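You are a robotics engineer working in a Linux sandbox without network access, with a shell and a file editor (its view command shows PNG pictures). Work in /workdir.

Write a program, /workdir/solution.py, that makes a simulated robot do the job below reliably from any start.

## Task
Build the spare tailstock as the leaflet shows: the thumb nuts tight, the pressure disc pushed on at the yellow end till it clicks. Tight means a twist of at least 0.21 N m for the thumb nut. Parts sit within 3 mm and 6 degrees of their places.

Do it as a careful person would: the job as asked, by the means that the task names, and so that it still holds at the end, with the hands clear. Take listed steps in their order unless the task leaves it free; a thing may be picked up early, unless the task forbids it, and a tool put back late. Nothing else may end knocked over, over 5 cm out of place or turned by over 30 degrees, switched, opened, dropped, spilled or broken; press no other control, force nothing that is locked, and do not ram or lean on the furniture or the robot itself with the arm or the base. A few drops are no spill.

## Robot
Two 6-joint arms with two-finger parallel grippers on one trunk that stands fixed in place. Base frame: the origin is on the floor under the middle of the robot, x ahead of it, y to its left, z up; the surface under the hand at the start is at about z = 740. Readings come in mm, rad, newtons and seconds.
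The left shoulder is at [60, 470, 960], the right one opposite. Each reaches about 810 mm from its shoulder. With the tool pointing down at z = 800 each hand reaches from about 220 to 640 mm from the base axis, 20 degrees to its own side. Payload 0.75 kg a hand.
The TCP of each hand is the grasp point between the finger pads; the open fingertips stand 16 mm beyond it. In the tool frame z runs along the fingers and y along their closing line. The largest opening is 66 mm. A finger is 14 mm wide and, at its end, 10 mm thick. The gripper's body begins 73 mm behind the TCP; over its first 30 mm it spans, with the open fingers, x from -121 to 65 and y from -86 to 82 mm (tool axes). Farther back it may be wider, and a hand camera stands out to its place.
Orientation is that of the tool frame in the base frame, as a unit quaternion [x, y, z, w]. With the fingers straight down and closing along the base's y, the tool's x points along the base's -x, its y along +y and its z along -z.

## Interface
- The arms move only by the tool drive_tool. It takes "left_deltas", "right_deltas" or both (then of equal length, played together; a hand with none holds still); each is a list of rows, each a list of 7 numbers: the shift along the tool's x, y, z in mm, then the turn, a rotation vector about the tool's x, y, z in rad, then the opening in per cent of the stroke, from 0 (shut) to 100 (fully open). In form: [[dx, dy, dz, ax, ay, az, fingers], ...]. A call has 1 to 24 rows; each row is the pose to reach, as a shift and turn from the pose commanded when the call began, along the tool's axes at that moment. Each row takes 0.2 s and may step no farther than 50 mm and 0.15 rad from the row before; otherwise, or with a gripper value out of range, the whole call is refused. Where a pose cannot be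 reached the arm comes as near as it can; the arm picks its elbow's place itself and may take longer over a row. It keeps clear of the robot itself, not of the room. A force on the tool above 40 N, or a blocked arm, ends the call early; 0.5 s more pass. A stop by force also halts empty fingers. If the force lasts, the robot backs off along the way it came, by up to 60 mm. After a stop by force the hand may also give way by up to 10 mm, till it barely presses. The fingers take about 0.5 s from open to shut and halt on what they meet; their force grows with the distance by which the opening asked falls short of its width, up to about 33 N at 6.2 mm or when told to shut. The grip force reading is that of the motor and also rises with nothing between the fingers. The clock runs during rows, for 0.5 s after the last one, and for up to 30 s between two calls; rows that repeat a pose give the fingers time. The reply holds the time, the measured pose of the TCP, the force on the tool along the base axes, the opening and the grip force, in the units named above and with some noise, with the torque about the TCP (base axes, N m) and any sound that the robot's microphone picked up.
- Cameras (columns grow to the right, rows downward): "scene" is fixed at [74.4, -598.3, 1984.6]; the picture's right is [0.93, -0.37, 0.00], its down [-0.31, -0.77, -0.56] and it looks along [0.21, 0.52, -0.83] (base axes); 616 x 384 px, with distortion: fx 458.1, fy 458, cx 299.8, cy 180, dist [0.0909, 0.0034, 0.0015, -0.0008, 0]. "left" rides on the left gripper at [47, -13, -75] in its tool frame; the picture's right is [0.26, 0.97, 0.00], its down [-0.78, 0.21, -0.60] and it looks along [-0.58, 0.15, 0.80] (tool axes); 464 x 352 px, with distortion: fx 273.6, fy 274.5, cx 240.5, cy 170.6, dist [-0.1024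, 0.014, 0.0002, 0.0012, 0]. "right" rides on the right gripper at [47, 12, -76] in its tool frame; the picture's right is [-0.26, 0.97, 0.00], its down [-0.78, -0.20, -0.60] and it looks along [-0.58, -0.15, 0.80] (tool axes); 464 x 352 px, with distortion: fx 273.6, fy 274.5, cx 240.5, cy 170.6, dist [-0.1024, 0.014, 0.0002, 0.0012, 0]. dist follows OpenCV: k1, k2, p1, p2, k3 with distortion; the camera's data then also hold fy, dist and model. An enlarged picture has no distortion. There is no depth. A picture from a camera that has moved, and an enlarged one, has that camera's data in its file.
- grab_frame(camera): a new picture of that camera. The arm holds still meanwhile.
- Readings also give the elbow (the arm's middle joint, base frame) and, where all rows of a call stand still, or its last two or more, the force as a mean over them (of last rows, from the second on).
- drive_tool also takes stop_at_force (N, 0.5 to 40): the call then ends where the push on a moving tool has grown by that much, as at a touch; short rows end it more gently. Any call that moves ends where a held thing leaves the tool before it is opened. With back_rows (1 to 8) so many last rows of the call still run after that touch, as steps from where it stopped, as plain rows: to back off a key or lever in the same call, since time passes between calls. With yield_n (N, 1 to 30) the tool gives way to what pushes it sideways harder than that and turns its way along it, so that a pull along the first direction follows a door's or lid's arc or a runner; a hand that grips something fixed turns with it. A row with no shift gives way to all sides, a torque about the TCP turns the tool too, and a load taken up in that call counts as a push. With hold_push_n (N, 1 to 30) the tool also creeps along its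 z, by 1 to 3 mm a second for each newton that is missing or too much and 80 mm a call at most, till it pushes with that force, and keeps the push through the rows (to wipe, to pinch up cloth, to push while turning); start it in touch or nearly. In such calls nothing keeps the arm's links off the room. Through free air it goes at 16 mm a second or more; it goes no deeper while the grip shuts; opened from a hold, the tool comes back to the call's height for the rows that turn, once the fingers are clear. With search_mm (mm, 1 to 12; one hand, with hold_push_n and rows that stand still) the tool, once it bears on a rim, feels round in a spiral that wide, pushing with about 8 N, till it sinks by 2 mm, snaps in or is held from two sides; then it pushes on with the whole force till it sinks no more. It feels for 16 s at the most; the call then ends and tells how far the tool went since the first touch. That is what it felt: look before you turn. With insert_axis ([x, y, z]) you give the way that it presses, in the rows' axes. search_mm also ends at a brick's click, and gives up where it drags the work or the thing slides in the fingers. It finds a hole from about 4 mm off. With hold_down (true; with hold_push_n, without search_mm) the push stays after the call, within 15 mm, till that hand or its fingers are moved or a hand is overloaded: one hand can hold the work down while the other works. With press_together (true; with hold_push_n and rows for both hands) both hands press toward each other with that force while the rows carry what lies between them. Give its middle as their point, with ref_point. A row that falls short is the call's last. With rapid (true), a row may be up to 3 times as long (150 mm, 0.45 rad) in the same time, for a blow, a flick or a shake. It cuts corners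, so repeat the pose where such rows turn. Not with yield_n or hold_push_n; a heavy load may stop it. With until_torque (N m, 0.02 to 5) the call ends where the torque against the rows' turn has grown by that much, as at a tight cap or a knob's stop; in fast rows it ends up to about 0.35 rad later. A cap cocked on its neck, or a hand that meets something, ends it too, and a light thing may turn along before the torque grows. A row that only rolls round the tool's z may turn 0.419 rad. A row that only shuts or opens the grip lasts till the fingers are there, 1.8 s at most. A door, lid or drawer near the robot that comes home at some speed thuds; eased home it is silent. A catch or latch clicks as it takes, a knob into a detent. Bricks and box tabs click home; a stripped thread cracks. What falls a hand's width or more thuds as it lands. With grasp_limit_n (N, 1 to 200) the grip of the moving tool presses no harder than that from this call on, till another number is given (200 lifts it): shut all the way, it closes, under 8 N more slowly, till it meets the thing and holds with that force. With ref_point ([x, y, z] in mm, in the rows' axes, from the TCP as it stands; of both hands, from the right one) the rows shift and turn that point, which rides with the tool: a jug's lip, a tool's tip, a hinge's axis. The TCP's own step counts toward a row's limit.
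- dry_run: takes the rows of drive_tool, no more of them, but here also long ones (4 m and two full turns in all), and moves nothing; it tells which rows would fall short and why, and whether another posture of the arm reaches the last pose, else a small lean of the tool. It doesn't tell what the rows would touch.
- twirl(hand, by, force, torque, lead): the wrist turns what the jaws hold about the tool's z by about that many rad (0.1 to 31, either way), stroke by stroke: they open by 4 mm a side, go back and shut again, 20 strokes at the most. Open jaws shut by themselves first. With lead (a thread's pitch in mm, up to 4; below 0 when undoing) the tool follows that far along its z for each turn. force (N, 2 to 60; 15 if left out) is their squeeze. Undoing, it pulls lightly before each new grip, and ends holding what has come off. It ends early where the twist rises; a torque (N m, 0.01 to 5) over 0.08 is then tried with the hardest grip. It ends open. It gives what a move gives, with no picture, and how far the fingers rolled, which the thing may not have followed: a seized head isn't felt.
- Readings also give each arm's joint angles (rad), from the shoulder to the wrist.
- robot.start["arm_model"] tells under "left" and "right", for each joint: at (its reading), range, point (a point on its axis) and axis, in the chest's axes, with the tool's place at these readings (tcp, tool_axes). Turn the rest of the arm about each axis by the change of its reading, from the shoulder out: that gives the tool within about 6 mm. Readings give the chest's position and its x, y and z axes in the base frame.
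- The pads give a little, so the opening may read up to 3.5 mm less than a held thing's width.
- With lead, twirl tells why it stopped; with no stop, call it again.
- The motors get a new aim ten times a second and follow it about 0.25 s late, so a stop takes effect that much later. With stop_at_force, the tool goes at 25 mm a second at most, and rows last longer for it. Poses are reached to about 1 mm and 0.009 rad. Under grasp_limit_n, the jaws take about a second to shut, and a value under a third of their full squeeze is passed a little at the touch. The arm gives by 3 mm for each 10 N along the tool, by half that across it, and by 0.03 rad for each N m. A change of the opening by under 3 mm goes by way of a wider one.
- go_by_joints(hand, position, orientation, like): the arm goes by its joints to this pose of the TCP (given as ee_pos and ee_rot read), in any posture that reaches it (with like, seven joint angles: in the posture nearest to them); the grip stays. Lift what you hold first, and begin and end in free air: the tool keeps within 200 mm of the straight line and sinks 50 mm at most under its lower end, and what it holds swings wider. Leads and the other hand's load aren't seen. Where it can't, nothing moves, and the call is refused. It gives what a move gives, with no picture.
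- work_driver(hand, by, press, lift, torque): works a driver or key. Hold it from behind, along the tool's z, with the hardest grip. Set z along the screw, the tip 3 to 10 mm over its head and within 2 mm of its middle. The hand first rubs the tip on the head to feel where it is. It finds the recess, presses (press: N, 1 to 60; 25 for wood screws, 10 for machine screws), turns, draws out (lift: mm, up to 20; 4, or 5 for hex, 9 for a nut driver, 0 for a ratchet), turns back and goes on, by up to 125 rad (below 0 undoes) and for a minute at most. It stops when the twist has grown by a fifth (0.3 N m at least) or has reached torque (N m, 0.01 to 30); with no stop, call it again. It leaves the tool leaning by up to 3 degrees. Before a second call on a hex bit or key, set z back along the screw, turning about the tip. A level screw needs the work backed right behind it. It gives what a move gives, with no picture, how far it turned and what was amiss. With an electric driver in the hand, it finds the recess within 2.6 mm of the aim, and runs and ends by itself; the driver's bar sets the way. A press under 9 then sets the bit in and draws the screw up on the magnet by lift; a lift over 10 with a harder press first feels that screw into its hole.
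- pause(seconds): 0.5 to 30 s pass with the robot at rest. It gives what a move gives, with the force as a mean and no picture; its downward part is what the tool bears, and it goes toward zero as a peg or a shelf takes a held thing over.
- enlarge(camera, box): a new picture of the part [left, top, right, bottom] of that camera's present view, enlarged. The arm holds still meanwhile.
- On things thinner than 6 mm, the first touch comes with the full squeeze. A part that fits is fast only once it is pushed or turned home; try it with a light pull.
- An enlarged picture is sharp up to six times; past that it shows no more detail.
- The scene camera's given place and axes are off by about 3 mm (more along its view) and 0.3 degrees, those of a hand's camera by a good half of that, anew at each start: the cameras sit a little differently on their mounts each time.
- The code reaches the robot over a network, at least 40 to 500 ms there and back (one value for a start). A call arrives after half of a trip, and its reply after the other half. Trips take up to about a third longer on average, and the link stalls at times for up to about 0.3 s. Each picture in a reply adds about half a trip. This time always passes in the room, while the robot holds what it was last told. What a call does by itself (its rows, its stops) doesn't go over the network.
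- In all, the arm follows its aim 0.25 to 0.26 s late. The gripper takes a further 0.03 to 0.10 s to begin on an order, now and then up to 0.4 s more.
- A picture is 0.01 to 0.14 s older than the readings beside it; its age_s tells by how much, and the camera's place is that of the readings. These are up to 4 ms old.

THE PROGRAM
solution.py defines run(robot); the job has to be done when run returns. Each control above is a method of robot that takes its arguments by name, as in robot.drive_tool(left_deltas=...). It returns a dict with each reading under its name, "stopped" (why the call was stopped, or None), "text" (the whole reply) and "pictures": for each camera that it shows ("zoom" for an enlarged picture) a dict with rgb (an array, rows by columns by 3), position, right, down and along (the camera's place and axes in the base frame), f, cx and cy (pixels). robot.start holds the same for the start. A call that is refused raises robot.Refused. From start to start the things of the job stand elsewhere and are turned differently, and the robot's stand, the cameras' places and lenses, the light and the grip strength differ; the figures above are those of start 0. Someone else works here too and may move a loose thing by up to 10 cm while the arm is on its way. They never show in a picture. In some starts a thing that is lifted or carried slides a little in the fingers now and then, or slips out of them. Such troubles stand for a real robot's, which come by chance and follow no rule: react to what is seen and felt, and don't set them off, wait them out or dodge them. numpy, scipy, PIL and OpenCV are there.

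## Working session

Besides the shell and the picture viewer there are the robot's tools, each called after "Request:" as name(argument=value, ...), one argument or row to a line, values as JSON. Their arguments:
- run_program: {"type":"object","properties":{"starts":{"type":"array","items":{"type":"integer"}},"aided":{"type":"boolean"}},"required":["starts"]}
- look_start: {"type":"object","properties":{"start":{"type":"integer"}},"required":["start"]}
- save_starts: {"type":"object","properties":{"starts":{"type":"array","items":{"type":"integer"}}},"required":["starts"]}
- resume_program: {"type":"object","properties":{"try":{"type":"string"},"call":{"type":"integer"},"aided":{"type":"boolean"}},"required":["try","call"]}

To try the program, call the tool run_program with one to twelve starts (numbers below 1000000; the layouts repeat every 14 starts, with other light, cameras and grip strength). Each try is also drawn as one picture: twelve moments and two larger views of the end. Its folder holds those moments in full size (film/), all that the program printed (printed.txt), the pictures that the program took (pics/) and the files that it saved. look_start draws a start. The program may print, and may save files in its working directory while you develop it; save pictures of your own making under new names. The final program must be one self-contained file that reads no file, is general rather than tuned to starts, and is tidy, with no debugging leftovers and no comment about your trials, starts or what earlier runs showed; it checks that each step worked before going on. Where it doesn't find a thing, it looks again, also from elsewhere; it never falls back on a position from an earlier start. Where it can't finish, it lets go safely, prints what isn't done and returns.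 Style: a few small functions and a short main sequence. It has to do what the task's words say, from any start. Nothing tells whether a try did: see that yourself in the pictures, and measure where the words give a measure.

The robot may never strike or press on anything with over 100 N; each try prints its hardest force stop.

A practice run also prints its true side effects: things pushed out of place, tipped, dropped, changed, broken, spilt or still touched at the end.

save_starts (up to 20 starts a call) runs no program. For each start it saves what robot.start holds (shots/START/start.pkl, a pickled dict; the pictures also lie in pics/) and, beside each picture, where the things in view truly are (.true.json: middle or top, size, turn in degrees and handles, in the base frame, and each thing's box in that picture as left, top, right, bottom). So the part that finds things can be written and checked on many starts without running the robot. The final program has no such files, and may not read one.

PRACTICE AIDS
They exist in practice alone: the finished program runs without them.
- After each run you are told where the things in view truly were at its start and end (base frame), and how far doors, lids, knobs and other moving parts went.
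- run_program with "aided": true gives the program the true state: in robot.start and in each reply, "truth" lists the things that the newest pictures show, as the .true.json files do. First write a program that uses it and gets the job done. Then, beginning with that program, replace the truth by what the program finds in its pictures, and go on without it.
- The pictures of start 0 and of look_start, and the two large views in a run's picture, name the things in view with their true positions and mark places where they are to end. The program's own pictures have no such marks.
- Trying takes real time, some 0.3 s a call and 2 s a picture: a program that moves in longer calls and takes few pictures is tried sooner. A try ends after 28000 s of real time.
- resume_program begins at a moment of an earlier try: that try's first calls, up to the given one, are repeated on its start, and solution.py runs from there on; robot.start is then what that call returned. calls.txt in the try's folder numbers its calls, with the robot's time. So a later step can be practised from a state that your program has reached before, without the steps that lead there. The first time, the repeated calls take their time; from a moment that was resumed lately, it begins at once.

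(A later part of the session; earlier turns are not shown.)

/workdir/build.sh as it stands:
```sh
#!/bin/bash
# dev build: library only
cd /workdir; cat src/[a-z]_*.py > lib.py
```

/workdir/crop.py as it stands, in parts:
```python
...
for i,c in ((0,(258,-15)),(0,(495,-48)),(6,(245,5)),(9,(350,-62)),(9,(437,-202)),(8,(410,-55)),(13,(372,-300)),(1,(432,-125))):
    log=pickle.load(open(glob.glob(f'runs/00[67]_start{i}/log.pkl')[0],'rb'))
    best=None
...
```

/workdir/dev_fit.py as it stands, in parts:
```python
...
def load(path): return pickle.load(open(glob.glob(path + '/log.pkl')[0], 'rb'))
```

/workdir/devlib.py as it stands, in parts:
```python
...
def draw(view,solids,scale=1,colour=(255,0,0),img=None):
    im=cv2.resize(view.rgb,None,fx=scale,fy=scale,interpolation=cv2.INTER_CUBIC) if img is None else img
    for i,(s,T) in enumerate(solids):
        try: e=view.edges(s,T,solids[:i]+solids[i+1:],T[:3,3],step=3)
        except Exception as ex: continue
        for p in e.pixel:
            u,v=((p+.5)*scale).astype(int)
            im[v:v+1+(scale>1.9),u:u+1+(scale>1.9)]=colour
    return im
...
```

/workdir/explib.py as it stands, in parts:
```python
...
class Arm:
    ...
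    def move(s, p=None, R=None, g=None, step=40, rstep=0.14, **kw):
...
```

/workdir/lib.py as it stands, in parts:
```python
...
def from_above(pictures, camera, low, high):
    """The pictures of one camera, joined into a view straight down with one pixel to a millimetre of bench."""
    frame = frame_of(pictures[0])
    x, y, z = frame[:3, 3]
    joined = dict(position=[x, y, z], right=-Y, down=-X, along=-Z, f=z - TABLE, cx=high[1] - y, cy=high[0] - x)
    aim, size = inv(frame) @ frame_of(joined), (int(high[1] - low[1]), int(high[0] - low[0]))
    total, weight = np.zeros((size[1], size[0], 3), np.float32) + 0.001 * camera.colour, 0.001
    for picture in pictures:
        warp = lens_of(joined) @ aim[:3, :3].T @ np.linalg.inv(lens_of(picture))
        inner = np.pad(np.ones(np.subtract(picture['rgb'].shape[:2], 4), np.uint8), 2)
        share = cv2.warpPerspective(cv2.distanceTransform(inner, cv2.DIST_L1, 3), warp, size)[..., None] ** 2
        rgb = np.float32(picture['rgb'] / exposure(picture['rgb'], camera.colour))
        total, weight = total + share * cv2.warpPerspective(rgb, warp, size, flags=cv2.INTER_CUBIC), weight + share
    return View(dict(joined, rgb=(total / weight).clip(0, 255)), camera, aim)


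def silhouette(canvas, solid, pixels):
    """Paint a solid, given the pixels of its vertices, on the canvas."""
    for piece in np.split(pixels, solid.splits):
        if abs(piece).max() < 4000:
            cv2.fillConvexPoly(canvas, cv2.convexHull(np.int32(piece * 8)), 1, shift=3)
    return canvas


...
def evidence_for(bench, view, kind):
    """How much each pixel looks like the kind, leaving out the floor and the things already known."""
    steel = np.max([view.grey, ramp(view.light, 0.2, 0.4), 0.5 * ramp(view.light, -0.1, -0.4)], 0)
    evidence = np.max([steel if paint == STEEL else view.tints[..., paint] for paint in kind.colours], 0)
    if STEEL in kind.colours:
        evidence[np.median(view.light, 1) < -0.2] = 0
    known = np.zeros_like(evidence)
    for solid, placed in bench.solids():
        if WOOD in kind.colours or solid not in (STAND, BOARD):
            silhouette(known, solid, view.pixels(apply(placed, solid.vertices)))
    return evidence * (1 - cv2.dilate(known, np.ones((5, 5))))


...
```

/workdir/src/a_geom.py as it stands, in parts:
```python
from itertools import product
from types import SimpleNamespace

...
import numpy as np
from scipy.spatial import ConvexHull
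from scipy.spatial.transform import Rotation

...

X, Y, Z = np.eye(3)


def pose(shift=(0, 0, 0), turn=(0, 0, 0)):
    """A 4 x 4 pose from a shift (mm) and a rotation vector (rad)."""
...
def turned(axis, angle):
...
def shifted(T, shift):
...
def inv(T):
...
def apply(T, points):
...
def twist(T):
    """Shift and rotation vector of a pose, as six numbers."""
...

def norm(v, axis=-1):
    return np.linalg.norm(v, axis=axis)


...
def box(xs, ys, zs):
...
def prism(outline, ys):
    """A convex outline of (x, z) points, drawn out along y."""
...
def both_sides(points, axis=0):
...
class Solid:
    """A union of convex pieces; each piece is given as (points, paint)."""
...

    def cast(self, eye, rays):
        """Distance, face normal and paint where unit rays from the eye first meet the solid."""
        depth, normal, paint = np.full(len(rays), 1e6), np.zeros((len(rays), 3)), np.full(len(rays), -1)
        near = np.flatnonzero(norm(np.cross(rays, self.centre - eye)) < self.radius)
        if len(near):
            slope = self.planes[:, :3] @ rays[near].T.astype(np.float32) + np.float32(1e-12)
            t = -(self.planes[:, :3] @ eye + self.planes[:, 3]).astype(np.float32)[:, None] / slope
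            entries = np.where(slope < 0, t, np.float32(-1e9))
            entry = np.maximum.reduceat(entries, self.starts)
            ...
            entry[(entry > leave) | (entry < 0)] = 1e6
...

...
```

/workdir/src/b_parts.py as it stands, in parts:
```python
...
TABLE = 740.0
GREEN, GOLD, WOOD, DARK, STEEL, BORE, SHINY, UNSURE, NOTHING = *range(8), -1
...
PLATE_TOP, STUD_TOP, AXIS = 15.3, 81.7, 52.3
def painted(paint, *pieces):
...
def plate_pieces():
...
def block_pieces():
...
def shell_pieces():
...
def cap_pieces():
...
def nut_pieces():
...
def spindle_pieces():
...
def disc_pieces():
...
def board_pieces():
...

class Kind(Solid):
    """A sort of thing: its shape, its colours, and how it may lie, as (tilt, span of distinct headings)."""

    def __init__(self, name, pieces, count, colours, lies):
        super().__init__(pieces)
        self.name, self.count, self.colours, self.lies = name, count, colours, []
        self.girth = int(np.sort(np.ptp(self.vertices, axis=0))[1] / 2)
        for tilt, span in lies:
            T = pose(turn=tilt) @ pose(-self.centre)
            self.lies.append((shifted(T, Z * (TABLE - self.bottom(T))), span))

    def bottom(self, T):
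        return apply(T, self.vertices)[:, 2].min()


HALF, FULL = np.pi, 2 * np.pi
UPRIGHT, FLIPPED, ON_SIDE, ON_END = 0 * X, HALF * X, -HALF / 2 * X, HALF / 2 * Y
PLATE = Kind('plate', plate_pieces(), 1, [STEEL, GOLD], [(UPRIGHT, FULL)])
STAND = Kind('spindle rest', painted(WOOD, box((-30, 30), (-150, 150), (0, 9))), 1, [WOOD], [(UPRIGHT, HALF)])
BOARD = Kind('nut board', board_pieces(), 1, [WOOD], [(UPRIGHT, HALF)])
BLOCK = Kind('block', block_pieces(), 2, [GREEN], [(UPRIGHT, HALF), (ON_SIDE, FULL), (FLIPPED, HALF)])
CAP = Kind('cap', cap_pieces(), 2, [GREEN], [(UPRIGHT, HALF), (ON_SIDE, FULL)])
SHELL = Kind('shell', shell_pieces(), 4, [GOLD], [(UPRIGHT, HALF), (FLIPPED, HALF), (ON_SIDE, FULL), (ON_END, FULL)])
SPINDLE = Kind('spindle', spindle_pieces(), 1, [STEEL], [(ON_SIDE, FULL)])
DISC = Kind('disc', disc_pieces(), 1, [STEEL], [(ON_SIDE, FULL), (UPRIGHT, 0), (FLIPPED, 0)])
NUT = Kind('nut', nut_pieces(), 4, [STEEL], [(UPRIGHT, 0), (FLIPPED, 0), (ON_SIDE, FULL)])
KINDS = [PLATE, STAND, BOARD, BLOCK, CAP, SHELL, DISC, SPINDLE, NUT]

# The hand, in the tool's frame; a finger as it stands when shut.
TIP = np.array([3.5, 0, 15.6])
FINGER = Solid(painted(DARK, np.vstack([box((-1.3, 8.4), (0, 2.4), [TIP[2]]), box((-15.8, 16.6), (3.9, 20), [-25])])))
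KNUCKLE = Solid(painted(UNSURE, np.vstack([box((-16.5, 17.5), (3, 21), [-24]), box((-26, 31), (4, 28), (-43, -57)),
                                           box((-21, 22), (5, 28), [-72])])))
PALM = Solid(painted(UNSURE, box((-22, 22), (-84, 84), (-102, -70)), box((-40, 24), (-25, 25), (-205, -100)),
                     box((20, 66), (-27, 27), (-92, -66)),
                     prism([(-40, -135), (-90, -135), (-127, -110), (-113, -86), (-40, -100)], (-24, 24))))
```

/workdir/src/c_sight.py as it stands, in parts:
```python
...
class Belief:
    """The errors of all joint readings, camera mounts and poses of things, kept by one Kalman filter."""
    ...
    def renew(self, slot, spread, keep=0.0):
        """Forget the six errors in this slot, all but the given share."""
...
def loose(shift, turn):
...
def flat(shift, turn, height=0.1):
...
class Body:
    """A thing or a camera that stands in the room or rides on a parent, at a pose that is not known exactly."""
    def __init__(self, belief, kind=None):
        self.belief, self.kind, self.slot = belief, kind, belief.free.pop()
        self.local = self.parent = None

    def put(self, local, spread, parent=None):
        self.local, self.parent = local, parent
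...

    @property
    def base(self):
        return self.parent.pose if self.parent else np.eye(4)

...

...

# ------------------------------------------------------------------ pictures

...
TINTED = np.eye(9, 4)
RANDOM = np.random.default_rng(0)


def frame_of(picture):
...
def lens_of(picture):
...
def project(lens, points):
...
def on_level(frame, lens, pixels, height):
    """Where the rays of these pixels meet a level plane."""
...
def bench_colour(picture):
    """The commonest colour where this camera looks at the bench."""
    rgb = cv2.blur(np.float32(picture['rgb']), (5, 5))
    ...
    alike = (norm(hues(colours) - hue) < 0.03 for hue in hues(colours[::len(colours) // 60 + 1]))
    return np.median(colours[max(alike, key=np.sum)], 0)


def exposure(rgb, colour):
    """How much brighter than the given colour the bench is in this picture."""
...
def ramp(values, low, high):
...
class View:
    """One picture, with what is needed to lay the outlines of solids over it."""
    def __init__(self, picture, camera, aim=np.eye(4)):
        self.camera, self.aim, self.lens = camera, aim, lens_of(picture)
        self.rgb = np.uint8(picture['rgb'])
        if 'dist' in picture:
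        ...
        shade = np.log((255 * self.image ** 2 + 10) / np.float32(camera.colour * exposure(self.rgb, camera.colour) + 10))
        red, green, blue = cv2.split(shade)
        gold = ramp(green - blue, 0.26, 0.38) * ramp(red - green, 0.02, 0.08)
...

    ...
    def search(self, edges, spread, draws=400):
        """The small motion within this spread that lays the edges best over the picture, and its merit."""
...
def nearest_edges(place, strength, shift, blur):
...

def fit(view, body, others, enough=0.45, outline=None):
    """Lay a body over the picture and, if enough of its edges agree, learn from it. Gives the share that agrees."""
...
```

View /workdir/tmp/a.png

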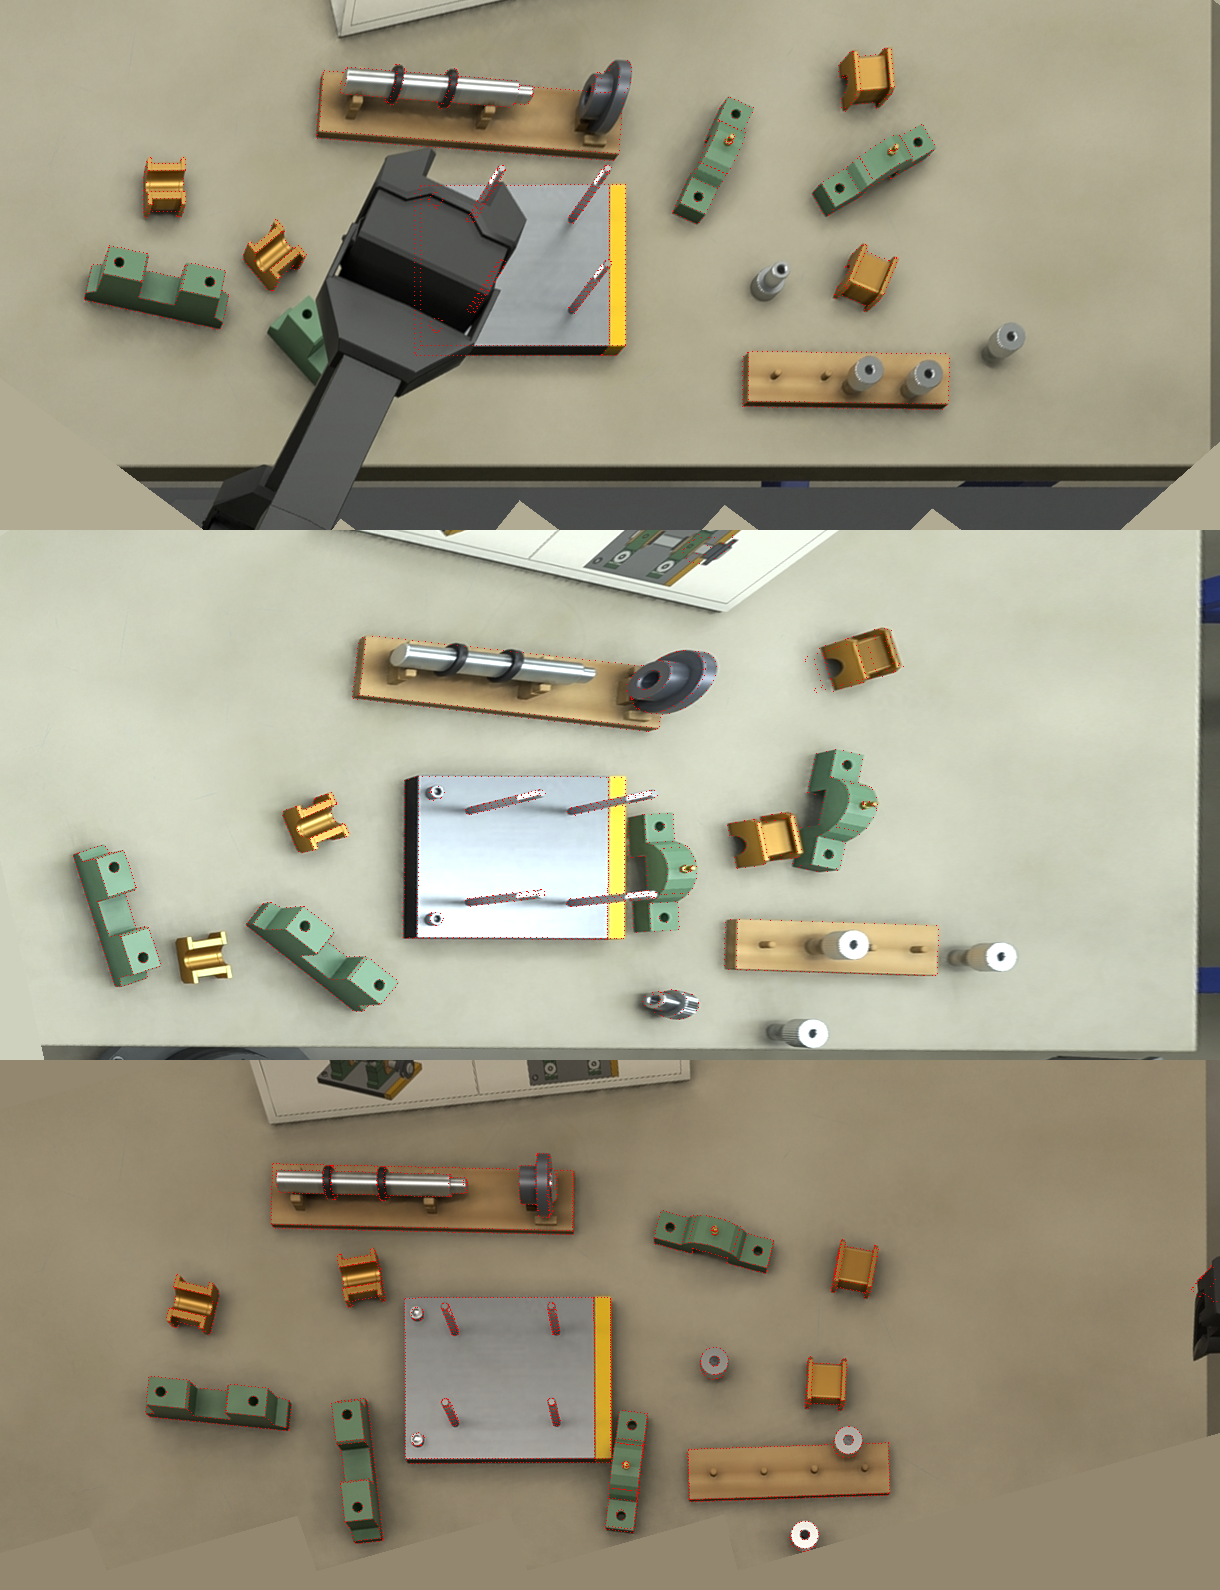

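```bash
cd /workdir; python3 - <<'E'
s=open('src/a_geom.py').read()
s=s.replace("from itertools import product\n","from functools import cached_property, lru_cache\nfrom itertools import product\n")
s=s.replace("from scipy.spatial import ConvexHull\n","from scipy.sparse.csgraph import dijkstra\nfrom scipy.spatial import ConvexHull\n")
s=s.replace("X, Y, Z = np.eye(3)\n","X, Y, Z = np.eye(3)\nHALF, FULL = np.pi, 2 * np.pi\nRANDOM = np.random.default_rng(0)\n")
s=s.replace('''def norm(v''','''def untwist(six):
    return pose(six[:3], six[3:])


def norm(v''')
s=s.replace('''    def cast(self''','''    @cached_property
    def cloud(self):
        """Points all over the surface, crowded toward the edges."""
        triangles = np.vstack([points[ConvexHull(points).simplices] for points, _ in self.pieces])
        sides = triangles - np.roll(triangles, 1, 1)
        counts = norm(np.cross(sides[:, 0], sides[:, 1])) / 40 + norm(sides).max(1) / 20
        triangles = np.repeat(triangles, np.int32(counts + RANDOM.random(len(counts))), 0)
        return np.vstack([self.vertices, np.einsum('ni,nij->nj', RANDOM.dirichlet([0.4] * 3, len(triangles)), triangles)])

    def bottom(self, T):
        """The height of the lowest point at this pose, or at each of many."""
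        return (T[..., 2, :3] @ self.vertices.T).min(-1) + T[..., 2, 3]

    def cast(self''')
open('src/a_geom.py','w').write(s)

s=open('src/b_parts.py').read()
s=s[:s.index('class Kind(Solid):')]+'''class Kind(Solid):
    """A sort of thing: its shape and colours, how it may lie, and how it may be held.

    A lie is (tilt, span of distinct headings, whether a thing may be set down so).
    A hold is (point between the pads, closing direction, width, cost).
    """

    def __init__(self, name, pieces, count, colours, lies, holds=(), folds=2):
        super().__init__(pieces)
        self.name, self.count, self.colours, self.holds = name, count, colours, holds
        self.girth = int(np.sort(np.ptp(self.vertices, axis=0))[1] / 2)
        self.symmetries = np.array([turned(Z, FULL * k / folds) for k in range(folds)])
        tilted = [pose(turn=tilt) @ pose(-self.centre) for tilt, _, _ in lies]
        self.lies = [(shifted(T, Z * (TABLE - self.bottom(T))), *lie[1:]) for T, lie in zip(tilted, lies)]


UPRIGHT, FLIPPED, ON_SIDE, ON_END = 0 * X, HALF * X, -HALF / 2 * X, HALF / 2 * Y
PLATE = Kind('plate', plate_pieces(), 1, [STEEL, GOLD], [(UPRIGHT, FULL, False)])
STAND = Kind('spindle rest', painted(WOOD, box((-30, 30), (-150, 150), (0, 9))), 1, [WOOD], [(UPRIGHT, HALF, False)])
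BOARD = Kind('nut board', board_pieces(), 1, [WOOD], [(UPRIGHT, HALF, False)])
BLOCK = Kind('block', block_pieces(), 2, [GREEN],
             [(UPRIGHT, HALF, True), (ON_SIDE, FULL, True), (FLIPPED, HALF, False)],
             [((0, 0, 13), Y, 28, 0), ((38.7, 0, 29), X, 40.5, 1)])
CAP = Kind('cap', cap_pieces(), 2, [GREEN], [(UPRIGHT, HALF, True), (ON_SIDE, FULL, False)], [((0, 0, 25), Y, 28, 0)])
SHELL = Kind('shell', shell_pieces(), 4, [GOLD],
             [(UPRIGHT, HALF, True), (FLIPPED, HALF, True), (ON_SIDE, FULL, True), (ON_END, FULL, False)],
             [((0, 0, 10.5), Y, 37.2, 0), ((0, 0, 7), X, 34.3, 0), ((0, 0, 12), X, 34.3, 0.2)])
DISC = Kind('disc', disc_pieces(), 1, [STEEL], [(ON_SIDE, FULL, False), (UPRIGHT, 0, False), (FLIPPED, 0, True)],
            [((0, 0, -5.5), X, 56, 0)], 36)
SPINDLE = Kind('spindle', spindle_pieces(), 1, [STEEL], [(ON_SIDE, FULL, True)], [((0, 0, 8), X, 20, 0)], 36)
NUT = Kind('nut', nut_pieces(), 4, [STEEL],
           [(UPRIGHT, 0, True), (FLIPPED, 0, False), (ON_SIDE, FULL, True), (0.79 * ON_SIDE, FULL, False)],
           [((0, 0, 21.5), X, 27.2, 0), ((0, 0, 8), X, 16.8, 0.4)], 24)
FIXTURES = [PLATE, STAND, BOARD]
KINDS = [*FIXTURES, BLOCK, CAP, SHELL, DISC, SPINDLE, NUT]

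STROKE, PAD = 66.1, np.array([0, 0, 9])


@lru_cache
def hand(width, padded=False):
    """The hand in the tool's frame, open by this much; padded, with room to spare round the fingertips."""
    finger = np.vstack([box((-1.3, 8.4), (0, 2.4), [15.6]), box((-15.8, 16.6), (3.9, 20), [-25])])
    if padded:
        finger = np.vstack([finger, box((-7, 8.4), (0, 10), [15.6])])
    knuckle = np.vstack([box((-16.5, 17.5), (3, 21), [-24]), box((-26, 31), (4, 28), (-43, -57)),
                         box((-21, 22), (5, 28), [-72])])
    palm = [box((-22, 22), (-84, 84), (-102, -70)), box((-40, 24), (-25, 25), (-205, -100)),
            box((20, 66), (-27, 27), (-92, -66)),
            prism([(-40, -135), (-90, -135), (-127, -110), (-113, -86), (-40, -100)], (-24, 24))]
    solid = Solid(painted(DARK, *both_sides(finger + Y * width / 2, 1))
                  + painted(UNSURE, *both_sides(knuckle + Y * width / 2, 1), *palm))
    solid.sharp[:] = False
    return solid


UPPER_ARM = Solid(painted(UNSURE, box((-45, 45), (-50, 50), (-100, 240)), box((-45, 105), (-60, 60), (230, 345))))
FOREARM = Solid(painted(UNSURE, box((-45, 320), (-45, 45), (-35, 35))))
'''
open('src/b_parts.py','w').write(s)

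s=open('src/c_sight.py').read()
s=s.replace("RANDOM = np.random.default_rng(0)\n","")
a=s.index("        self.rgb = np.uint8(picture['rgb'])"); b=s.index("        red, green, blue = cv2.split")
s=s[:a]+'''        self.rgb = np.float32(picture['rgb'] / exposure(picture['rgb'], camera.colour))
        self.size = np.array(self.rgb.shape[1::-1])
        self.image = cv2.GaussianBlur(np.sqrt(self.rgb.clip(0) / 255), (0, 0), 0.6)
        shade = np.log((255 * self.image ** 2 + 10) / np.float32(camera.colour + 10))
'''+s[b:]
s=s.replace('''    """The commonest colour where this camera looks at the bench."""''','''    """The commonest hue where this camera looks at the bench, at a standard brightness."""''')
s=s.replace('''    return np.median(colours[max(alike, key=np.sum)], 0)''','''    colour = np.median(colours[max(alike, key=np.sum)], 0)
    return colour * 140 / colour[1]''')
s=s[:s.index('def fit(')]+'''def fit(view, body, others, enough=0.45, search=True):
    """Lay a body over the picture and, if enough of its edges agree, learn from it.

    Gives the share of the edges that agree, how many were in sight, and the pose found.
    """
    belief = body.belief
    before, about = belief.mean.copy(), body.centre
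    link = body.motion(about) - view.camera.motion(about)
    ray = about - view.frame[:3, 3]
    size_error = np.r_[ray, 0, 0, 0] * np.hypot(0.15, 0.6 * norm(ray) / view.lens[0, 0]) / body.kind.radius
    spread = link @ belief.cov @ link.T + np.diag(loose(0.1, 0.0015) ** 2) + np.outer(size_error, size_error)
    gain = belief.cov @ link.T
    for blurs in [None] * search + [(2.5, 2, 1.5, 1.2), (1.2, 1, 0.8, 0.8)]:
        edges = view.edges(body.kind, body.pose, others(), about)
        if edges.weight.sum() < 8:
            belief.mean = before
            return SimpleNamespace(share=0, seen=0, pose=body.pose)
        moved, step = link @ (belief.mean - before), np.zeros(6)
        if blurs is None:
            if np.einsum('nij,jk,nik', edges.flow, spread, edges.flow) / len(edges.flow) > 2 ** 2:
                step = view.search(edges, spread, 800)[0]
        else:
            rows = np.einsum('ni,nij->nj', edges.normal, edges.flow)
            peaks = view.peaks(edges, int(3 * blurs[0] + 1))
            for blur in blurs:
                shift, agree = nearest_edges(*peaks, rows @ step, blur)
                weight = agree * edges.weight
                weight *= min(0.5, 30 / (weight.sum() + 1e-9)) / (0.4 ** 2 + (0.2 * edges.scale) ** 2)
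                told = (rows.T * weight) @ rows
                step = np.linalg.solve(np.eye(6) + spread @ told, spread @ rows.T @ (weight * shift) - moved)
        belief.mean = before + gain @ np.linalg.solve(spread, moved + step)
    result = SimpleNamespace(share=np.average(agree, weights=edges.weight), seen=edges.weight.sum(), pose=body.pose)
    if result.share >= enough:
        belief.cov -= gain @ told @ np.linalg.solve(np.eye(6) + spread @ told, gain.T)
        belief.cov = (belief.cov + belief.cov.T) / 2
    else:
        belief.mean = before
    return result
'''
s=s.replace('''        self.local = self.parent = None

''','''        self.local = self.parent = self.seat = None

''')
s=s.replace('''    @property
    def base(self):''','''    def loosen(self, spread):
        """Allow for a small unseen move."""
        self.belief.cov[self.slot, self.slot] += np.diag(np.square(spread))

    @property
    def base(self):''')
open('src/c_sight.py','w').write(s)
E
cat > src/d_arm.py <<'E'


# ------------------------------------------------------------------ the arms

UPPER, FORE, WRIST, KINK = np.hypot(300, 59.55), 300.0, 199.7, np.arctan2(59.55, 300)
LINKS = [(np.eye(4), Z), (np.eye(4), Y), (pose((59.55, 0, 300), -HALF / 2 * Y), Y),
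         (pose(200 * X), X), (pose(100 * X), Y), (pose(104.7 * X), X)]
FLANGE = pose(95 * X, HALF / 2 * Y)
LIMITS = np.array([[-2.9, -1.7, 0.1, -2.9, 0.25, -2.9], [2.9, 1.17, 2.6, 2.9, 2.1, 2.9]])
FULL_REACH, CLEAR_HEIGHT = 601, TABLE + 125
DOWN = turned(Y, HALF)


class Trouble(Exception):
    """Something that keeps a step from being done."""


def link_frames(shoulder, q):
    """The frames of the six links and of the tool."""
    frames = [pose(shoulder)]
    for (link, axis), angle in zip(LINKS, q):
        frames.append(frames[-1] @ link @ turned(axis, angle))
    return np.array([*frames[1:], frames[-1] @ FLANGE])


def solve(shoulder, T):
    """Joint angles for one or many tool poses, or as near as the arm reaches, and the reach that each asks for."""
    wrist = T[..., :3, 3] - WRIST * T[..., :3, 2] - shoulder
    reach, waist = norm(wrist), np.arctan2(wrist[..., 1], wrist[..., 0])
    bend = np.arccos((reach.clip(50, FULL_REACH) ** 2 - UPPER ** 2 - FORE ** 2) / (2 * UPPER * FORE))
    lean = np.arccos(wrist[..., 2] / reach) - np.arctan2(FORE * np.sin(bend), UPPER + FORE * np.cos(bend))
    outward = np.stack([np.cos(waist), np.sin(waist), 0 * waist], -1)
    along = np.sin(lean + bend)[..., None] * outward + np.cos(lean + bend)[..., None] * Z
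    across = np.cross(Z, outward)
    M = np.stack([along, across, np.cross(along, across)], -2) @ T[..., :3, :3]
    return np.stack([waist, lean - KINK, bend + KINK, np.arctan2(M[..., 1, 2], -M[..., 2, 2]),
                     np.arccos(M[..., 0, 2].clip(-1, 1)), np.arctan2(M[..., 0, 1], -M[..., 0, 0])], -1), reach


def pieces_of(six, shift, turn):
    return int(max(norm(six[:3]) / shift, norm(six[3:]) / turn)) + 1


def straight(start, end, step=35):
    """Poses along a straight way, without the first."""
    way = twist(inv(start) @ end)
    count = pieces_of(way, step, 0.1)
    return [start @ untwist(way * (k + 1) / count) for k in range(count)]


class Arm:
    """One arm: where its tool truly is, and moves that allow for the errors and the friction of its joints."""

    def __init__(self, bench, side):
        self.bench, self.robot, self.belief, self.side = bench, bench.robot, bench.belief, side
        self.sign = 1 if side == 'left' else -1
        self.shoulder = np.array([60, 470 * self.sign, 960])
        self.offsets, self.slack = self.belief.free.pop(), self.belief.free.pop()
        self.belief.renew(self.offsets, np.full(6, 0.035))
        self.q, self.opening, self.held, self.parked = np.zeros(6), 100, None, False
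        self.learnt = np.zeros((2, 6))
        self.read(self.robot.start)
        self.lose_command()
        picture = self.robot.start['pictures'][side]
        self.camera = Camera(bench, side).put(inv(self.pose) @ frame_of(picture), loose(2, 0.005), self)

    def read(self, reply):
        q = np.delete(reply[f'{self.side}_joint angles'], 2) * [-self.sign, 1, 1, -self.sign, 1, -self.sign]
        self.belief.renew(self.slack, np.full(6, 0.002), 0.97 * np.exp(-norm(q - self.q) / 0.4))
        self.q, self.width = q, reply[f'{self.side}_gripper_width']

    @property
    def error(self):
        return self.belief.mean[self.offsets] + self.belief.mean[self.slack]

    @property
    def frames(self):
        return cached_frames(tuple(self.shoulder), tuple(self.q + self.error))

    @property
    def pose(self):
        return self.frames[-1]

    @property
    def centre(self):
        return self.pose[:3, 3]

    @property
    def kind(self):
        return hand(round(self.width * 2) / 2)

    def solids(self):
        return [(self.kind, self.pose), (UPPER_ARM, self.frames[1]), (FOREARM, self.frames[2])]

    def motion(self, about):
        axes = np.array([frame[:3, :3] @ axis for frame, (_, axis) in zip(self.frames, LINKS)])
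        out = np.zeros((6, len(self.belief.mean)))
        out[:, self.offsets] = out[:, self.slack] = np.c_[np.cross(axes, about - self.frames[:6, :3, 3]), axes].T
        return out

    def joints(self, T):
        """The readings at which the tool is truly at this pose."""
        return solve(self.shoulder, np.array(T))[0] - self.error

    def aim(self, q, way=0):
        """The command that brings the joints to these readings when they move that way (1, -1, or 0 at rest)."""
        out = UPPER * np.sin(q[1] + KINK) + FORE * np.sin(q[1] + q[2]) - 500
        sag = np.array([0, 25 + 0.058 * out, 6, 0, 1, 0]) / 1000
        friction = np.array([2.5, 19 + 0.024 * out, 8.5, 3, 4, 3]) / 1000
        learnt = self.learnt[0] * (1 - way) / 2 + self.learnt[1] * (1 + way) / 2
        return link_frames(self.shoulder, q - sag + way * friction + learnt)[-1]

    def lose_command(self):
        self.command, self.adrift = self.aim(self.q), True

    def regain_command(self):
        """In free air: make the commanded pose a known one again."""
        T = self.aim(self.q)
        try:
            self.read(self.robot.go_by_joints(hand=self.side, position=T[:3, 3].tolist(),
                                              orientation=Rotation.from_matrix(T[:3, :3]).as_quat().tolist()))
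            self.command, self.adrift = T, False
        except self.robot.Refused:
            pass

    def send(self, commands, **options):
        """Play commanded poses; tells whether they ran to their end."""
        rows = []
        for T in commands:
            last = rows[-1] if rows else self.command
            way = twist(inv(last) @ T)
            count = pieces_of(way, 48, 0.14)
            rows += [last @ untwist(way * (k + 1) / count) for k in range(count)]
        for first in range(0, len(rows), 24):
            deltas = [[*twist(inv(self.command) @ T).tolist(), self.opening] for T in rows[first:first + 24]]
            self.reply = self.robot.drive_tool(**{f'{self.side}_deltas': deltas}, **options)
            self.read(self.reply)
            self.command, self.parked = rows[first:first + 24][-1], False
            if self.reply['stopped']:
                self.command, self.adrift = link_frames(self.shoulder, self.q)[-1], True
                return False
        return True

    def follow(self, path, learn=True, **options):
        """Go through these joint readings, leading each joint by its friction, and come to rest without strain."""
        steps = np.diff([self.q, *path], axis=0)
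        ways = np.sign(steps) * (abs(steps) > 0.001 / len(path))
        commands = [self.aim(q, way) for q, way in zip(path, ways)]
        done = self.send([*commands, commands[-1], self.aim(path[-1])], **options)
        miss = self.q - path[-1]
        if done and learn and abs(miss).max() < 0.03:
            self.learnt -= 0.5 * miss * (ways[-1] == [[-1], [1]]) * (abs(steps.sum(0)) > 0.002)
        return done

    def line(self, T, step=20, **options):
        return self.follow(self.joints(straight(self.pose, T, step)), **options)

    def settle(self, T, within=1.0, step=20):
        """Go straight to a pose in free air, and correct what is left."""
        for _ in range(4):
            if not self.line(T, step):
                return False
            miss = twist(inv(T) @ self.pose)
            if norm(miss[:3]) < within and norm(miss[3:]) < 0.012:
                break
        return True

    def raised(self, T):
        """This pose, lifted till the hand and its load clear all that stands on the bench."""
        lowest = self.kind.bottom(T)
        if self.held:
            lowest = min(lowest, self.held.kind.bottom(T @ inv(self.pose) @ self.held.pose))
        return shifted(T, Z * max(0, CLEAR_HEIGHT - lowest))

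    def travel(self, T):
        """Go up, over and down to a pose; where the hand has to turn, it does so away from the leaflet."""
        for other in self.bench.arms:
            if other is not self and not other.parked and not self.bench.parking:
                other.park()
        if self.adrift and self.line(self.raised(self.pose), learn=False):
            self.regain_command()
        ends = [self.raised(self.pose), self.raised(T)]
        turning = norm(twist(inv(self.pose) @ T)[3:]) > 0.4 or norm(self.centre - T[:3, 3]) > 200
        inner = [shifted(end, X * min(0, 500 - end[0, 3]) * turning) for end in ends]
        first, last = self.joints(inner)
        count = int(max(abs(last - first) / [0.075, 0.09, 0.12, 0.12, 0.12, 0.11])) + 1
        over = [self.raised(link_frames(self.shoulder, q + self.error)[-1]) for q in np.linspace(first, last, count + 1)]
        legs = [(self.pose, ends[0]), (ends[0], inner[0]), (inner[1], ends[1]), (ends[1], T)]
        up, back, out, down = [straight(a, b) if norm((a - b)[:3, 3]) > 1 else [] for a, b in legs]
        return self.follow(self.joints(up + back + over[1:] + out + down))

    def park(self):
        """Go aside to where the arm hides least of the bench from the fixed camera."""
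        def hiding(T):
            points = link_frames(self.shoulder, solve(self.shoulder, T)[0])[[1, 2, 4, 6], :3, 3]
            points = np.linspace(points[:-1], points[1:], 5).reshape(-1, 3)
            eye = self.bench.camera.pose[:3, 3]
            spots = eye + (points - eye) * (eye[2] - TABLE) / np.maximum(eye[2] - points[:, 2:], 50)
            return np.maximum(0, 110 - (abs(spots[:, :2] - [450, 40]) - [230, 560]).max(1)).sum()

        poses = [pose(self.shoulder, Z * self.sign * waist) @ pose((out, 0, -40)) @ DOWN
                 for waist, out in product((0.8, 1.1, 1.4, 1.7), (300, 380, 460))]
        self.bench.parking = True
        self.travel(min(poses, key=hiding))
        self.bench.parking, self.parked = False, True

    def grip(self, width):
        self.opening = float(np.clip(100 * width / STROKE, 0, 100))
        self.send([self.command] * 3)


cached_frames = lru_cache(8)(link_frames)
E
cat > src/e_bench.py <<'E'


# ------------------------------------------------------------------ the bench and its cameras

class Camera(Body):
    def __init__(self, bench, name):
        super().__init__(bench.belief)
        self.robot, self.name, self.first = bench.robot, name, bench.robot.start['pictures'][name]
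        self.size, self.colour = np.array(self.first['rgb'].shape[1::-1]), None

    def pixels(self, points):
        """Where points lie in the camera's own, distorted picture."""
        points = apply(inv(self.pose), points)
        plane = (points[:, :2] / points[:, 2:].clip(1)).clip(-1.2, 1.2)
        plane *= 1 + self.first['dist'][0] * norm(plane)[:, None] ** 2
        return project(lens_of(self.first), np.c_[plane, np.ones(len(plane))])

    def picture(self, points=None):
        """An enlarged picture that holds these points, as far as they are in view; else the whole view."""
        low, high = np.zeros(2), self.size
        if points is not None:
            pixels = self.pixels(points).clip(0, self.size)
            half = self.size * np.clip((np.ptp(pixels, axis=0) / self.size).max(), 1 / 6, 1) / 2
            middle = ((pixels.min(0) + pixels.max(0)) / 2).clip(half, self.size - half)
            low, high = middle - half, middle + half
        corners = np.r_[low, high].round().astype(int).tolist()
        picture = self.robot.enlarge(camera=self.name, box=corners)['pictures']['zoom']
        if self.colour is None:
            self.colour = bench_colour(picture)
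        frame = self.pose
        return dict(picture, position=frame[:3, 3], right=frame[:3, 0], down=frame[:3, 1], along=frame[:3, 2])


class Bench:
    """The robot, the things on the bench and all that is known of them."""

    def __init__(self, robot):
        self.robot, self.belief, self.parking = robot, Belief(), False
        self.things = [Body(self.belief, kind) for kind in KINDS for _ in range(kind.count)]
        self.plate = self.things[0]
        self.camera = Camera(self, 'scene')
        self.camera.put(frame_of(self.camera.first), loose(3, 0.005))
        self.arms = [Arm(self, side) for side in ('left', 'right')]

    def known(self, *kinds):
        return [thing for thing in self.things if thing.local is not None and thing.kind in (kinds or KINDS)]

    def lying(self, *kinds):
        """The known parts that are neither held nor built in."""
        return [thing for thing in self.known(*kinds) if not thing.parent and thing.kind not in FIXTURES]

    def solids(self, but=None):
        placed = [(thing.kind, thing.pose) for thing in self.known() if thing is not but]
        return placed + [solid for arm in self.arms if arm is not but for solid in arm.solids()]

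    def cloud(self, but=None):
        return np.vstack([apply(thing.pose, thing.kind.cloud) for thing in self.known() if thing is not but])

    def fit(self, view, body, **options):
        others = self.solids(but=body)
        return fit(view, body, lambda: others, **options)
E
cat > src/f_find.py <<'E'


# ------------------------------------------------------------------ finding things

def from_above(pictures, camera, low, high):
    """The pictures of one camera, joined into a view straight down with one pixel to a millimetre of bench."""
    frame = frame_of(pictures[0])
    x, y, z = frame[:3, 3]
    joined = dict(position=[x, y, z], right=-Y, down=-X, along=-Z, f=z - TABLE, cx=high[1] - y, cy=high[0] - x)
    aim, size = inv(frame) @ frame_of(joined), (int(high[1] - low[1]), int(high[0] - low[0]))
    total, weight = np.zeros((size[1], size[0], 3), np.float32) + 0.001 * camera.colour, 0.001
    for picture in pictures:
        warp = lens_of(joined) @ aim[:3, :3].T @ np.linalg.inv(lens_of(picture))
        inner = np.pad(np.ones(np.subtract(picture['rgb'].shape[:2], 4), np.uint8), 2)
        share = cv2.warpPerspective(cv2.distanceTransform(inner, cv2.DIST_L1, 3), warp, size)[..., None] ** 2
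        rgb = np.float32(picture['rgb'] / exposure(picture['rgb'], camera.colour))
        total, weight = total + share * cv2.warpPerspective(rgb, warp, size, flags=cv2.INTER_CUBIC), weight + share
    return View(dict(joined, rgb=total / weight), camera, aim)


def silhouette(canvas, solid, pixels):
    """Paint a solid, given the pixels of its vertices, on the canvas."""
    for piece in np.split(pixels, solid.splits):
        if abs(piece).max() < 8000:
            cv2.fillConvexPoly(canvas, cv2.convexHull(np.int32(piece * 8)), 1, shift=3)
    return canvas


def best_match(view, kind, placed, small, shrink):
    """How well the kind's silhouette suits a shrunken map of evidence, and the pose nearby where it suits best."""
    pixels = (view.pixels(apply(placed, kind.vertices)).clip(-300, 1500) + 0.5) / shrink - 0.5
    corner, reach = np.int32(pixels.min(0)) - 2, int((0.4 * kind.radius + 6) / shrink)
    size = np.int32(pixels.max(0)) + 4 - corner
    mask = silhouette(np.zeros(size[::-1], np.float32), kind, pixels - corner)
    around = cv2.warpAffine(small, np.c_[np.eye(2), reach - corner], (size + 2 * reach).tolist())
    _, score, _, at = cv2.minMaxLoc(cv2.matchTemplate(around, mask, cv2.TM_CCOEFF))
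    return score / mask.var() / mask.size, shifted(placed, shrink * np.array([reach - at[1], reach - at[0], 0]))


def settled(fixtures, kind, placed):
    """The same pose, at the height of the bench or of the fixture that it is over."""
    middle, lift = apply(placed, kind.centre), 0
    for fixture, back in fixtures:
        if kind not in FIXTURES and (abs(apply(back, middle)[:2]) < fixture.vertices.max(0)[:2]).all():
            lift = PLATE_TOP if fixture is PLATE else 18 if kind is SPINDLE else 9
    return shifted(placed, Z * (TABLE + lift - kind.bottom(placed)))


def guesses(view, kind, evidence, fixtures, wanted):
    """For the likeliest blobs of evidence, the poses at which the kind's silhouette suits them, with their scores."""
    smooth = cv2.blur(cv2.blur(evidence, (kind.girth,) * 2), (int(kind.radius),) * 2)
    smooth -= cv2.blur(evidence, (int(4 * kind.radius),) * 2)
    shrink = 1 + kind.girth // 14 + (kind.radius > 50)
    small = cv2.resize(evidence, None, None, 1 / shrink, 1 / shrink, cv2.INTER_AREA)
    for _ in range(2 * wanted + 3):
        _, strength, _, seed = cv2.minMaxLoc(smooth)
        if strength < 0.06:
            return
        cv2.circle(smooth, seed, int(1.2 * kind.radius), 0, -1)
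        found = []
        for lie, span, _ in kind.lies:
            spot = on_level(view.frame, view.lens, [seed], apply(lie, kind.centre)[2])[0] * [1, 1, 0]
            headings = np.arange(0, max(span - 1e-3, 1e-3), HALF / (6 + 2 * int(kind.radius / 12)))
            tries = [best_match(view, kind, settled(fixtures, kind, pose(spot, Z * heading) @ lie), small, shrink)
                     for heading in headings]
            found += [(score, settled(fixtures, kind, placed)) for i, (score, placed) in enumerate(tries)
                      if score >= max(tries[i - 1][0], tries[(i + 1) % len(tries)][0])]
        best = max(score for score, _ in found)
        yield from [(score, placed) for score, placed in found if score > max(0.22, 0.72 * best)]


def evidence_for(bench, view, kind):
    """How much each pixel looks like the kind, leaving out the floor and the things already known."""
    steel = np.max([view.grey, ramp(view.light, 0.15, 0.3), 0.5 * ramp(view.light, -0.1, -0.4)], 0)
    evidence = np.max([steel if paint == STEEL else view.tints[..., paint] for paint in kind.colours], 0)
    if STEEL in kind.colours and view.camera is bench.camera:
        evidence[np.percentile(view.light, 80, 1) < -0.15] = 0
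    known = np.zeros_like(evidence)
    for solid, placed in bench.solids():
        if solid not in FIXTURES or set(solid.colours) & set(kind.colours):
            silhouette(known, solid, view.pixels(apply(placed, solid.vertices)))
    return evidence * (1 - cv2.dilate(known, np.ones((5, 5))))


def find(bench, top, kind, view=None):
    """Look for the missing things of a kind in a view from above; a finer view of the same moment may judge."""
    missing = [thing for thing in bench.things if thing.kind is kind and thing.local is None]
    if not missing:
        return
    view, others, ranked = view or top, bench.solids(), []
    fixtures = [(thing.kind, inv(thing.pose)) for thing in bench.known(*FIXTURES)]
    for score, placed in guesses(top, kind, evidence_for(bench, top, kind), fixtures, len(missing)):
        trial = fit(view, missing[0].put(placed, flat(4, 0.15, 0.5)), lambda: others, enough=2)
        missing[0].local = None
        ranked.append((trial.share + score / 2, trial.pose))
    for merit, placed in sorted(ranked, key=lambda entry: -entry[0]):
        apart = [norm((thing.centre - apply(placed, kind.centre))[:2]) for thing in bench.known(kind)]
        if missing and merit > (0.68 if kind in FIXTURES else 0.8) and min(apart, default=99) > 25:
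            thing = missing.pop(0).put(settled(fixtures, kind, placed), flat(30, 0.3, 0.3))
            bench.fit(view, thing, enough=0, search=False)


def survey(bench):
    """Look over the bench with the fixed camera: check the parts that lie about, and find what is missing."""
    tiles = [box((x - 145, x + 145), (y - 170, y + 170), [TABLE]) for x in (325, 585) for y in (-420, -110, 200, 510)]
    top = from_above([bench.camera.picture(tile) for tile in tiles], bench.camera, (180, -590), (730, 680))
    for thing in bench.lying():
        seen = bench.fit(top, thing)
        if seen.seen > 15 and seen.share < 0.45:
            thing.local = None
    for kind in KINDS:
        find(bench, top, kind)
E
cat > t_find.py <<'E'
from devlib import *
import sys,lib
class B(Bench):
    def __init__(s):
        s.belief=Belief(); s.things=[Body(s.belief,k) for k in KINDS for _ in range(k.count)]; s.arms=[]; s.plate=s.things[0]
ims=[]
for i in eval(sys.argv[1]):
    log=pickle.load(open(glob.glob(f'runs/00[67]_start{i}/log.pkl')[0],'rb'))
    b=B(); b.camera=cam=Body(b.belief).put(frame_of(log[0]),loose(3,.005)); cam.colour=bench_colour(log[1])
    t=time.time()
    v=from_above(log[1:],cam,(190,-560),(720,660))
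    for k in KINDS: find(b,v,k)
    print(i,'missing',[t.kind.name for t in b.things if t.local is None],round(time.time()-t,1),b.belief.mean[cam.slot]*[1,1,1,1e3,1e3,1e3])
    print('   ',' '.join('%s%s:%.2f%s'%(t.kind.name[:3],t.centre[:2].round().astype(int),b.fit(v,t,enough=2,search=False).share,{1:'',-1:'F',0:'S'}[round(t.pose[2,2])]) for t in b.known()))
    ims.append(draw(v,b.solids()))
    pickle.dump([(t.kind.name,t.pose) for t in b.known()],open(f'tmp/layout{i}.pkl','wb'))
pickle.dump(ims,open("tmp/ims%s.pkl"%sys.argv[2],"wb"))
E
sed -i 's/im=cv2.resize(view.rgb,None/im=cv2.resize(np.uint8(view.rgb.clip(0,255)),None/' devlib.py
export OMP_NUM_THREADS=1 OPENBLAS_NUM_THREADS=1; ./build.sh; python3 t_find.py "range(7)" 0 > tmp/f0.txt & python3 t_find.py "range(7,14)" 1 > tmp/f1.txt; wait; cat tmp/f0.txt tmp/f1.txt
```

```text
0 missing [] 15.0 [-0.06  0.09  8.07 -3.18 -3.04  0.21]
    pla[446 143]:0.85 spi[585 190]:0.65 nut[ 352 -124]:0.81 blo[506 367]:0.84 blo[311 202]:0.79 cap[ 491 -254]:0.72 cap[612 -77]:0.57 she[350 343]:0.84 she[ 463 -193]:0.80F she[ 488 -113]:0.77F she[385 562]:0.62S dis[579  74]:0.74S spi[587 234]:0.77S nut[ 316 -325]:0.86 nut[498 -55]:0.86 nut[260 -17]:0.86S nut[ 336 -148]:0.78
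1 missing [] 15.2 [-0.03 -0.25  6.98 10.11 -0.84 -0.32]
    pla[439  98]:0.81 spi[574 159]:0.82 nut[ 350 -151]:0.76 blo[557 491]:0.85 blo[400 336]:0.80 cap[ 592 -375]:0.74 cap[ 576 -110]:0.65 she[308  92]:0.81 she[307 221]:0.82 she[ 507 -182]:0.75F she[ 438 -262]:0.69F dis[569  41]:0.63S spi[578 203]:0.74S nut[283 -67]:0.84 nut[ 428 -108]:0.82 nut[ 339 -404]:0.65S nut[ 352 -194]:0.71S
2 missing [] 14.5 [-0.17 -0.05  6.41 -2.69  0.44  0.36]
    pla[440  -2]:0.81 spi[572 -31]:0.82 nut[ 336 -281]:0.68 blo[373 310]:0.81 blo[570 162]:0.79 cap[300 -90]:0.73 cap[ 452 -458]:0.68 she[ 555 -379]:0.75F she[583 309]:0.74 she[ 418 -315]:0.73F she[342 197]:0.56 dis[ 566 -148]:0.65S spi[576  12]:0.72S nut[ 272 -227]:0.84 nut[ 413 -161]:0.82 nut[ 286 -333]:0.82 nut[ 315 -284]:0.74
3 missing ['block', 'disc', 'spindle'] 16.0 [-0.11 -0.16  4.44 -1.57 10.83 -0.66]
    pla[422 144]:0.57 spi[579 193]:0.61 nut[ 319 -183]:0.71 blo[400 503]:0.80 cap[ 524 -207]:0.69 cap[534 -48]:0.68 she[436 388]:0.77 she[ 417 -198]:0.79F she[ 612 -197]:0.78F she[503 496]:0.70 nut[ 412 -103]:0.78F nut[ 348 -330]:0.77 nut[ 306 -242]:0.80 nut[609  53]:0.58S
4 missing [] 14.9 [-0.06  0.06  5.21 -4.79  1.52  0.2 ]
    pla[438 195]:0.83 spi[571 249]:0.79 nut[334 -83]:0.83 blo[340 553]:0.82 blo[348 429]:0.79 cap[522 -15]:0.72 cap[317 250]:0.73 she[ 546 -175]:0.74F she[422 -89]:0.73F she[546 457]:0.72 she[479 584]:0.70 dis[599 136]:0.66S spi[562 292]:0.70S nut[ 328 -227]:0.83 nut[429 -23]:0.83 nut[292  25]:0.81 nut[353 -90]:0.71
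5 missing ['nut'] 15.6 [ 0.   -0.35  4.78  7.9   0.08 -0.5 ]
    pla[397 153]:0.82 spi[552 166]:0.79 nut[ 292 -124]:0.58 blo[503 515]:0.83 blo[325 429]:0.81 cap[399 -39]:0.75 cap[502 -94]:0.76 she[460 314]:0.80 she[ 455 -229]:0.79F she[257 315]:0.84 she[ 392 -145]:0.76F dis[566  49]:0.66S spi[549 210]:0.76S nut[ 359 -296]:0.83 nut[ 354 -199]:0.84 nut[ 297 -110]:0.70S
6 missing ['shell', 'disc'] 14.5 [-0.   -0.11  7.38  4.66  0.71 -0.07]
    pla[390 154]:0.80 spi[565 156]:0.76 nut[ 302 -164]:0.66 blo[333 553]:0.82 blo[292 351]:0.81 cap[ 437 -158]:0.71 cap[376  15]:0.67 she[425 353]:0.76 she[ 587 -184]:0.75F she[408 -90]:0.73F spi[571 200]:0.72S nut[247   9]:0.80S nut[ 292 -295]:0.79 nut[ 218 -115]:0.79 nut[ 303 -158]:0.65S
7 missing ['spindle'] 14.4 [-0.07  0.15  5.02 -6.22  0.96  0.2 ]
    pla[445 197]:0.83 spi[626 189]:0.76 nut[340 -81]:0.81 blo[327 497]:0.83 blo[311 274]:0.82 cap[519  30]:0.71 cap[ 636 -231]:0.71 she[564 398]:0.82 she[ 432 -153]:0.76F she[464 495]:0.79 she[ 502 -120]:0.71F dis[626  72]:0.72S nut[495 -56]:0.82 nut[416   3]:0.82 nut[ 426 -219]:0.82 nut[294 -60]:0.83
8 missing [] 13.2 [ 0.02  0.23  3.04 -3.38  1.83  0.3 ]
    pla[395 146]:0.79 spi[576 232]:0.72 nut[ 305 -133]:0.75 blo[367 435]:0.82 blo[305 294]:0.79 cap[533 -58]:0.69 cap[305  29]:0.56 she[468 459]:0.79 she[495 292]:0.73 she[ 392 -169]:0.65F she[ 506 -198]:0.56F dis[575 114]:0.69S spi[578 277]:0.73S nut[ 237 -147]:0.81 nut[408 -58]:0.81 nut[ 328 -188]:0.80 nut[709 253]:0.66S
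9 missing [] 11.5 [ 0.   -0.15  4.6   3.05 -0.12 -0.18]
    pla[449   2]:0.84 spi[618  54]:0.77 nut[ 323 -212]:0.73 blo[666 336]:0.81 blo[349 287]:0.66 cap[ 638 -231]:0.72 cap[ 518 -174]:0.69 she[467 247]:0.84 she[354 141]:0.78 she[ 427 -315]:0.78F she[ 539 -314]:0.73F dis[646 -60]:0.65S spi[608  97]:0.74S nut[354 -59]:0.86F nut[ 434 -195]:0.82 nut[ 520 -401]:0.81 nut[ 327 -237]:0.67
10 missing [] 14.8 [-0.08 -0.22  7.    9.52 -4.41 -0.23]
    pla[389  -3]:0.79 spi[534 -13]:0.79 nut[ 284 -278]:0.67 blo[301 387]:0.79 blo[342 213]:0.81 cap[ 553 -260]:0.64 cap[ 377 -130]:0.63 she[313 146]:0.76 she[567 259]:0.75 she[ 536 -352]:0.64F she[ 442 -281]:0.71F dis[ 537 -130]:0.63S spi[534  31]:0.73S nut[ 499 -423]:0.80 nut[ 340 -315]:0.81 nut[ 231 -243]:0.79 nut[ 274 -136]:0.78
11 missing [] 12.8 [-0.07 -0.    3.61  0.44  0.46  0.14]
    pla[445  87]:0.84 spi[602 136]:0.74 nut[ 320 -107]:0.72 blo[504 406]:0.81 blo[313 218]:0.78 cap[ 483 -398]:0.71 cap[ 649 -121]:0.65 she[641 387]:0.81 she[ 498 -213]:0.78F she[493 256]:0.77 she[ 416 -296]:0.77F dis[591  20]:0.70S spi[608 180]:0.71S nut[ 471 -117]:0.86 nut[ 404 -231]:0.81 nut[ 302 -157]:0.78 nut[ 348 -200]:0.72
12 missing ['spindle'] 14.8 [-0.03  0.2   6.47 -4.09  0.66  0.23]
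    pla[445 142]:0.83 spi[613 146]:0.75 nut[ 341 -136]:0.65 blo[442 344]:0.80 blo[435 554]:0.61 cap[ 617 -162]:0.72 cap[473 -40]:0.67 she[310 162]:0.78 she[576 404]:0.75 she[ 491 -140]:0.74F she[ 406 -216]:0.74F dis[615  29]:0.68S nut[ 274 -150]:0.83 nut[321  62]:0.85 nut[ 442 -290]:0.80 nut[293 -96]:0.83
13 missing ['nut board', 'shell', 'nut'] 15.6 [-0.14 -0.08  4.84  1.8   0.91  0.16]
    pla[390  49]:0.69 spi[546  75]:0.74 blo[312 355]:0.82 blo[330 239]:0.79 cap[ 377 -445]:0.73 cap[ 577 -152]:0.75 she[ 523 -306]:0.76F she[477 402]:0.78 she[482 270]:0.73 dis[535 -42]:0.71S spi[551 118]:0.70S nut[ 260 -402]:0.84 nut[ 370 -299]:0.85 nut[666 250]:0.67S
```

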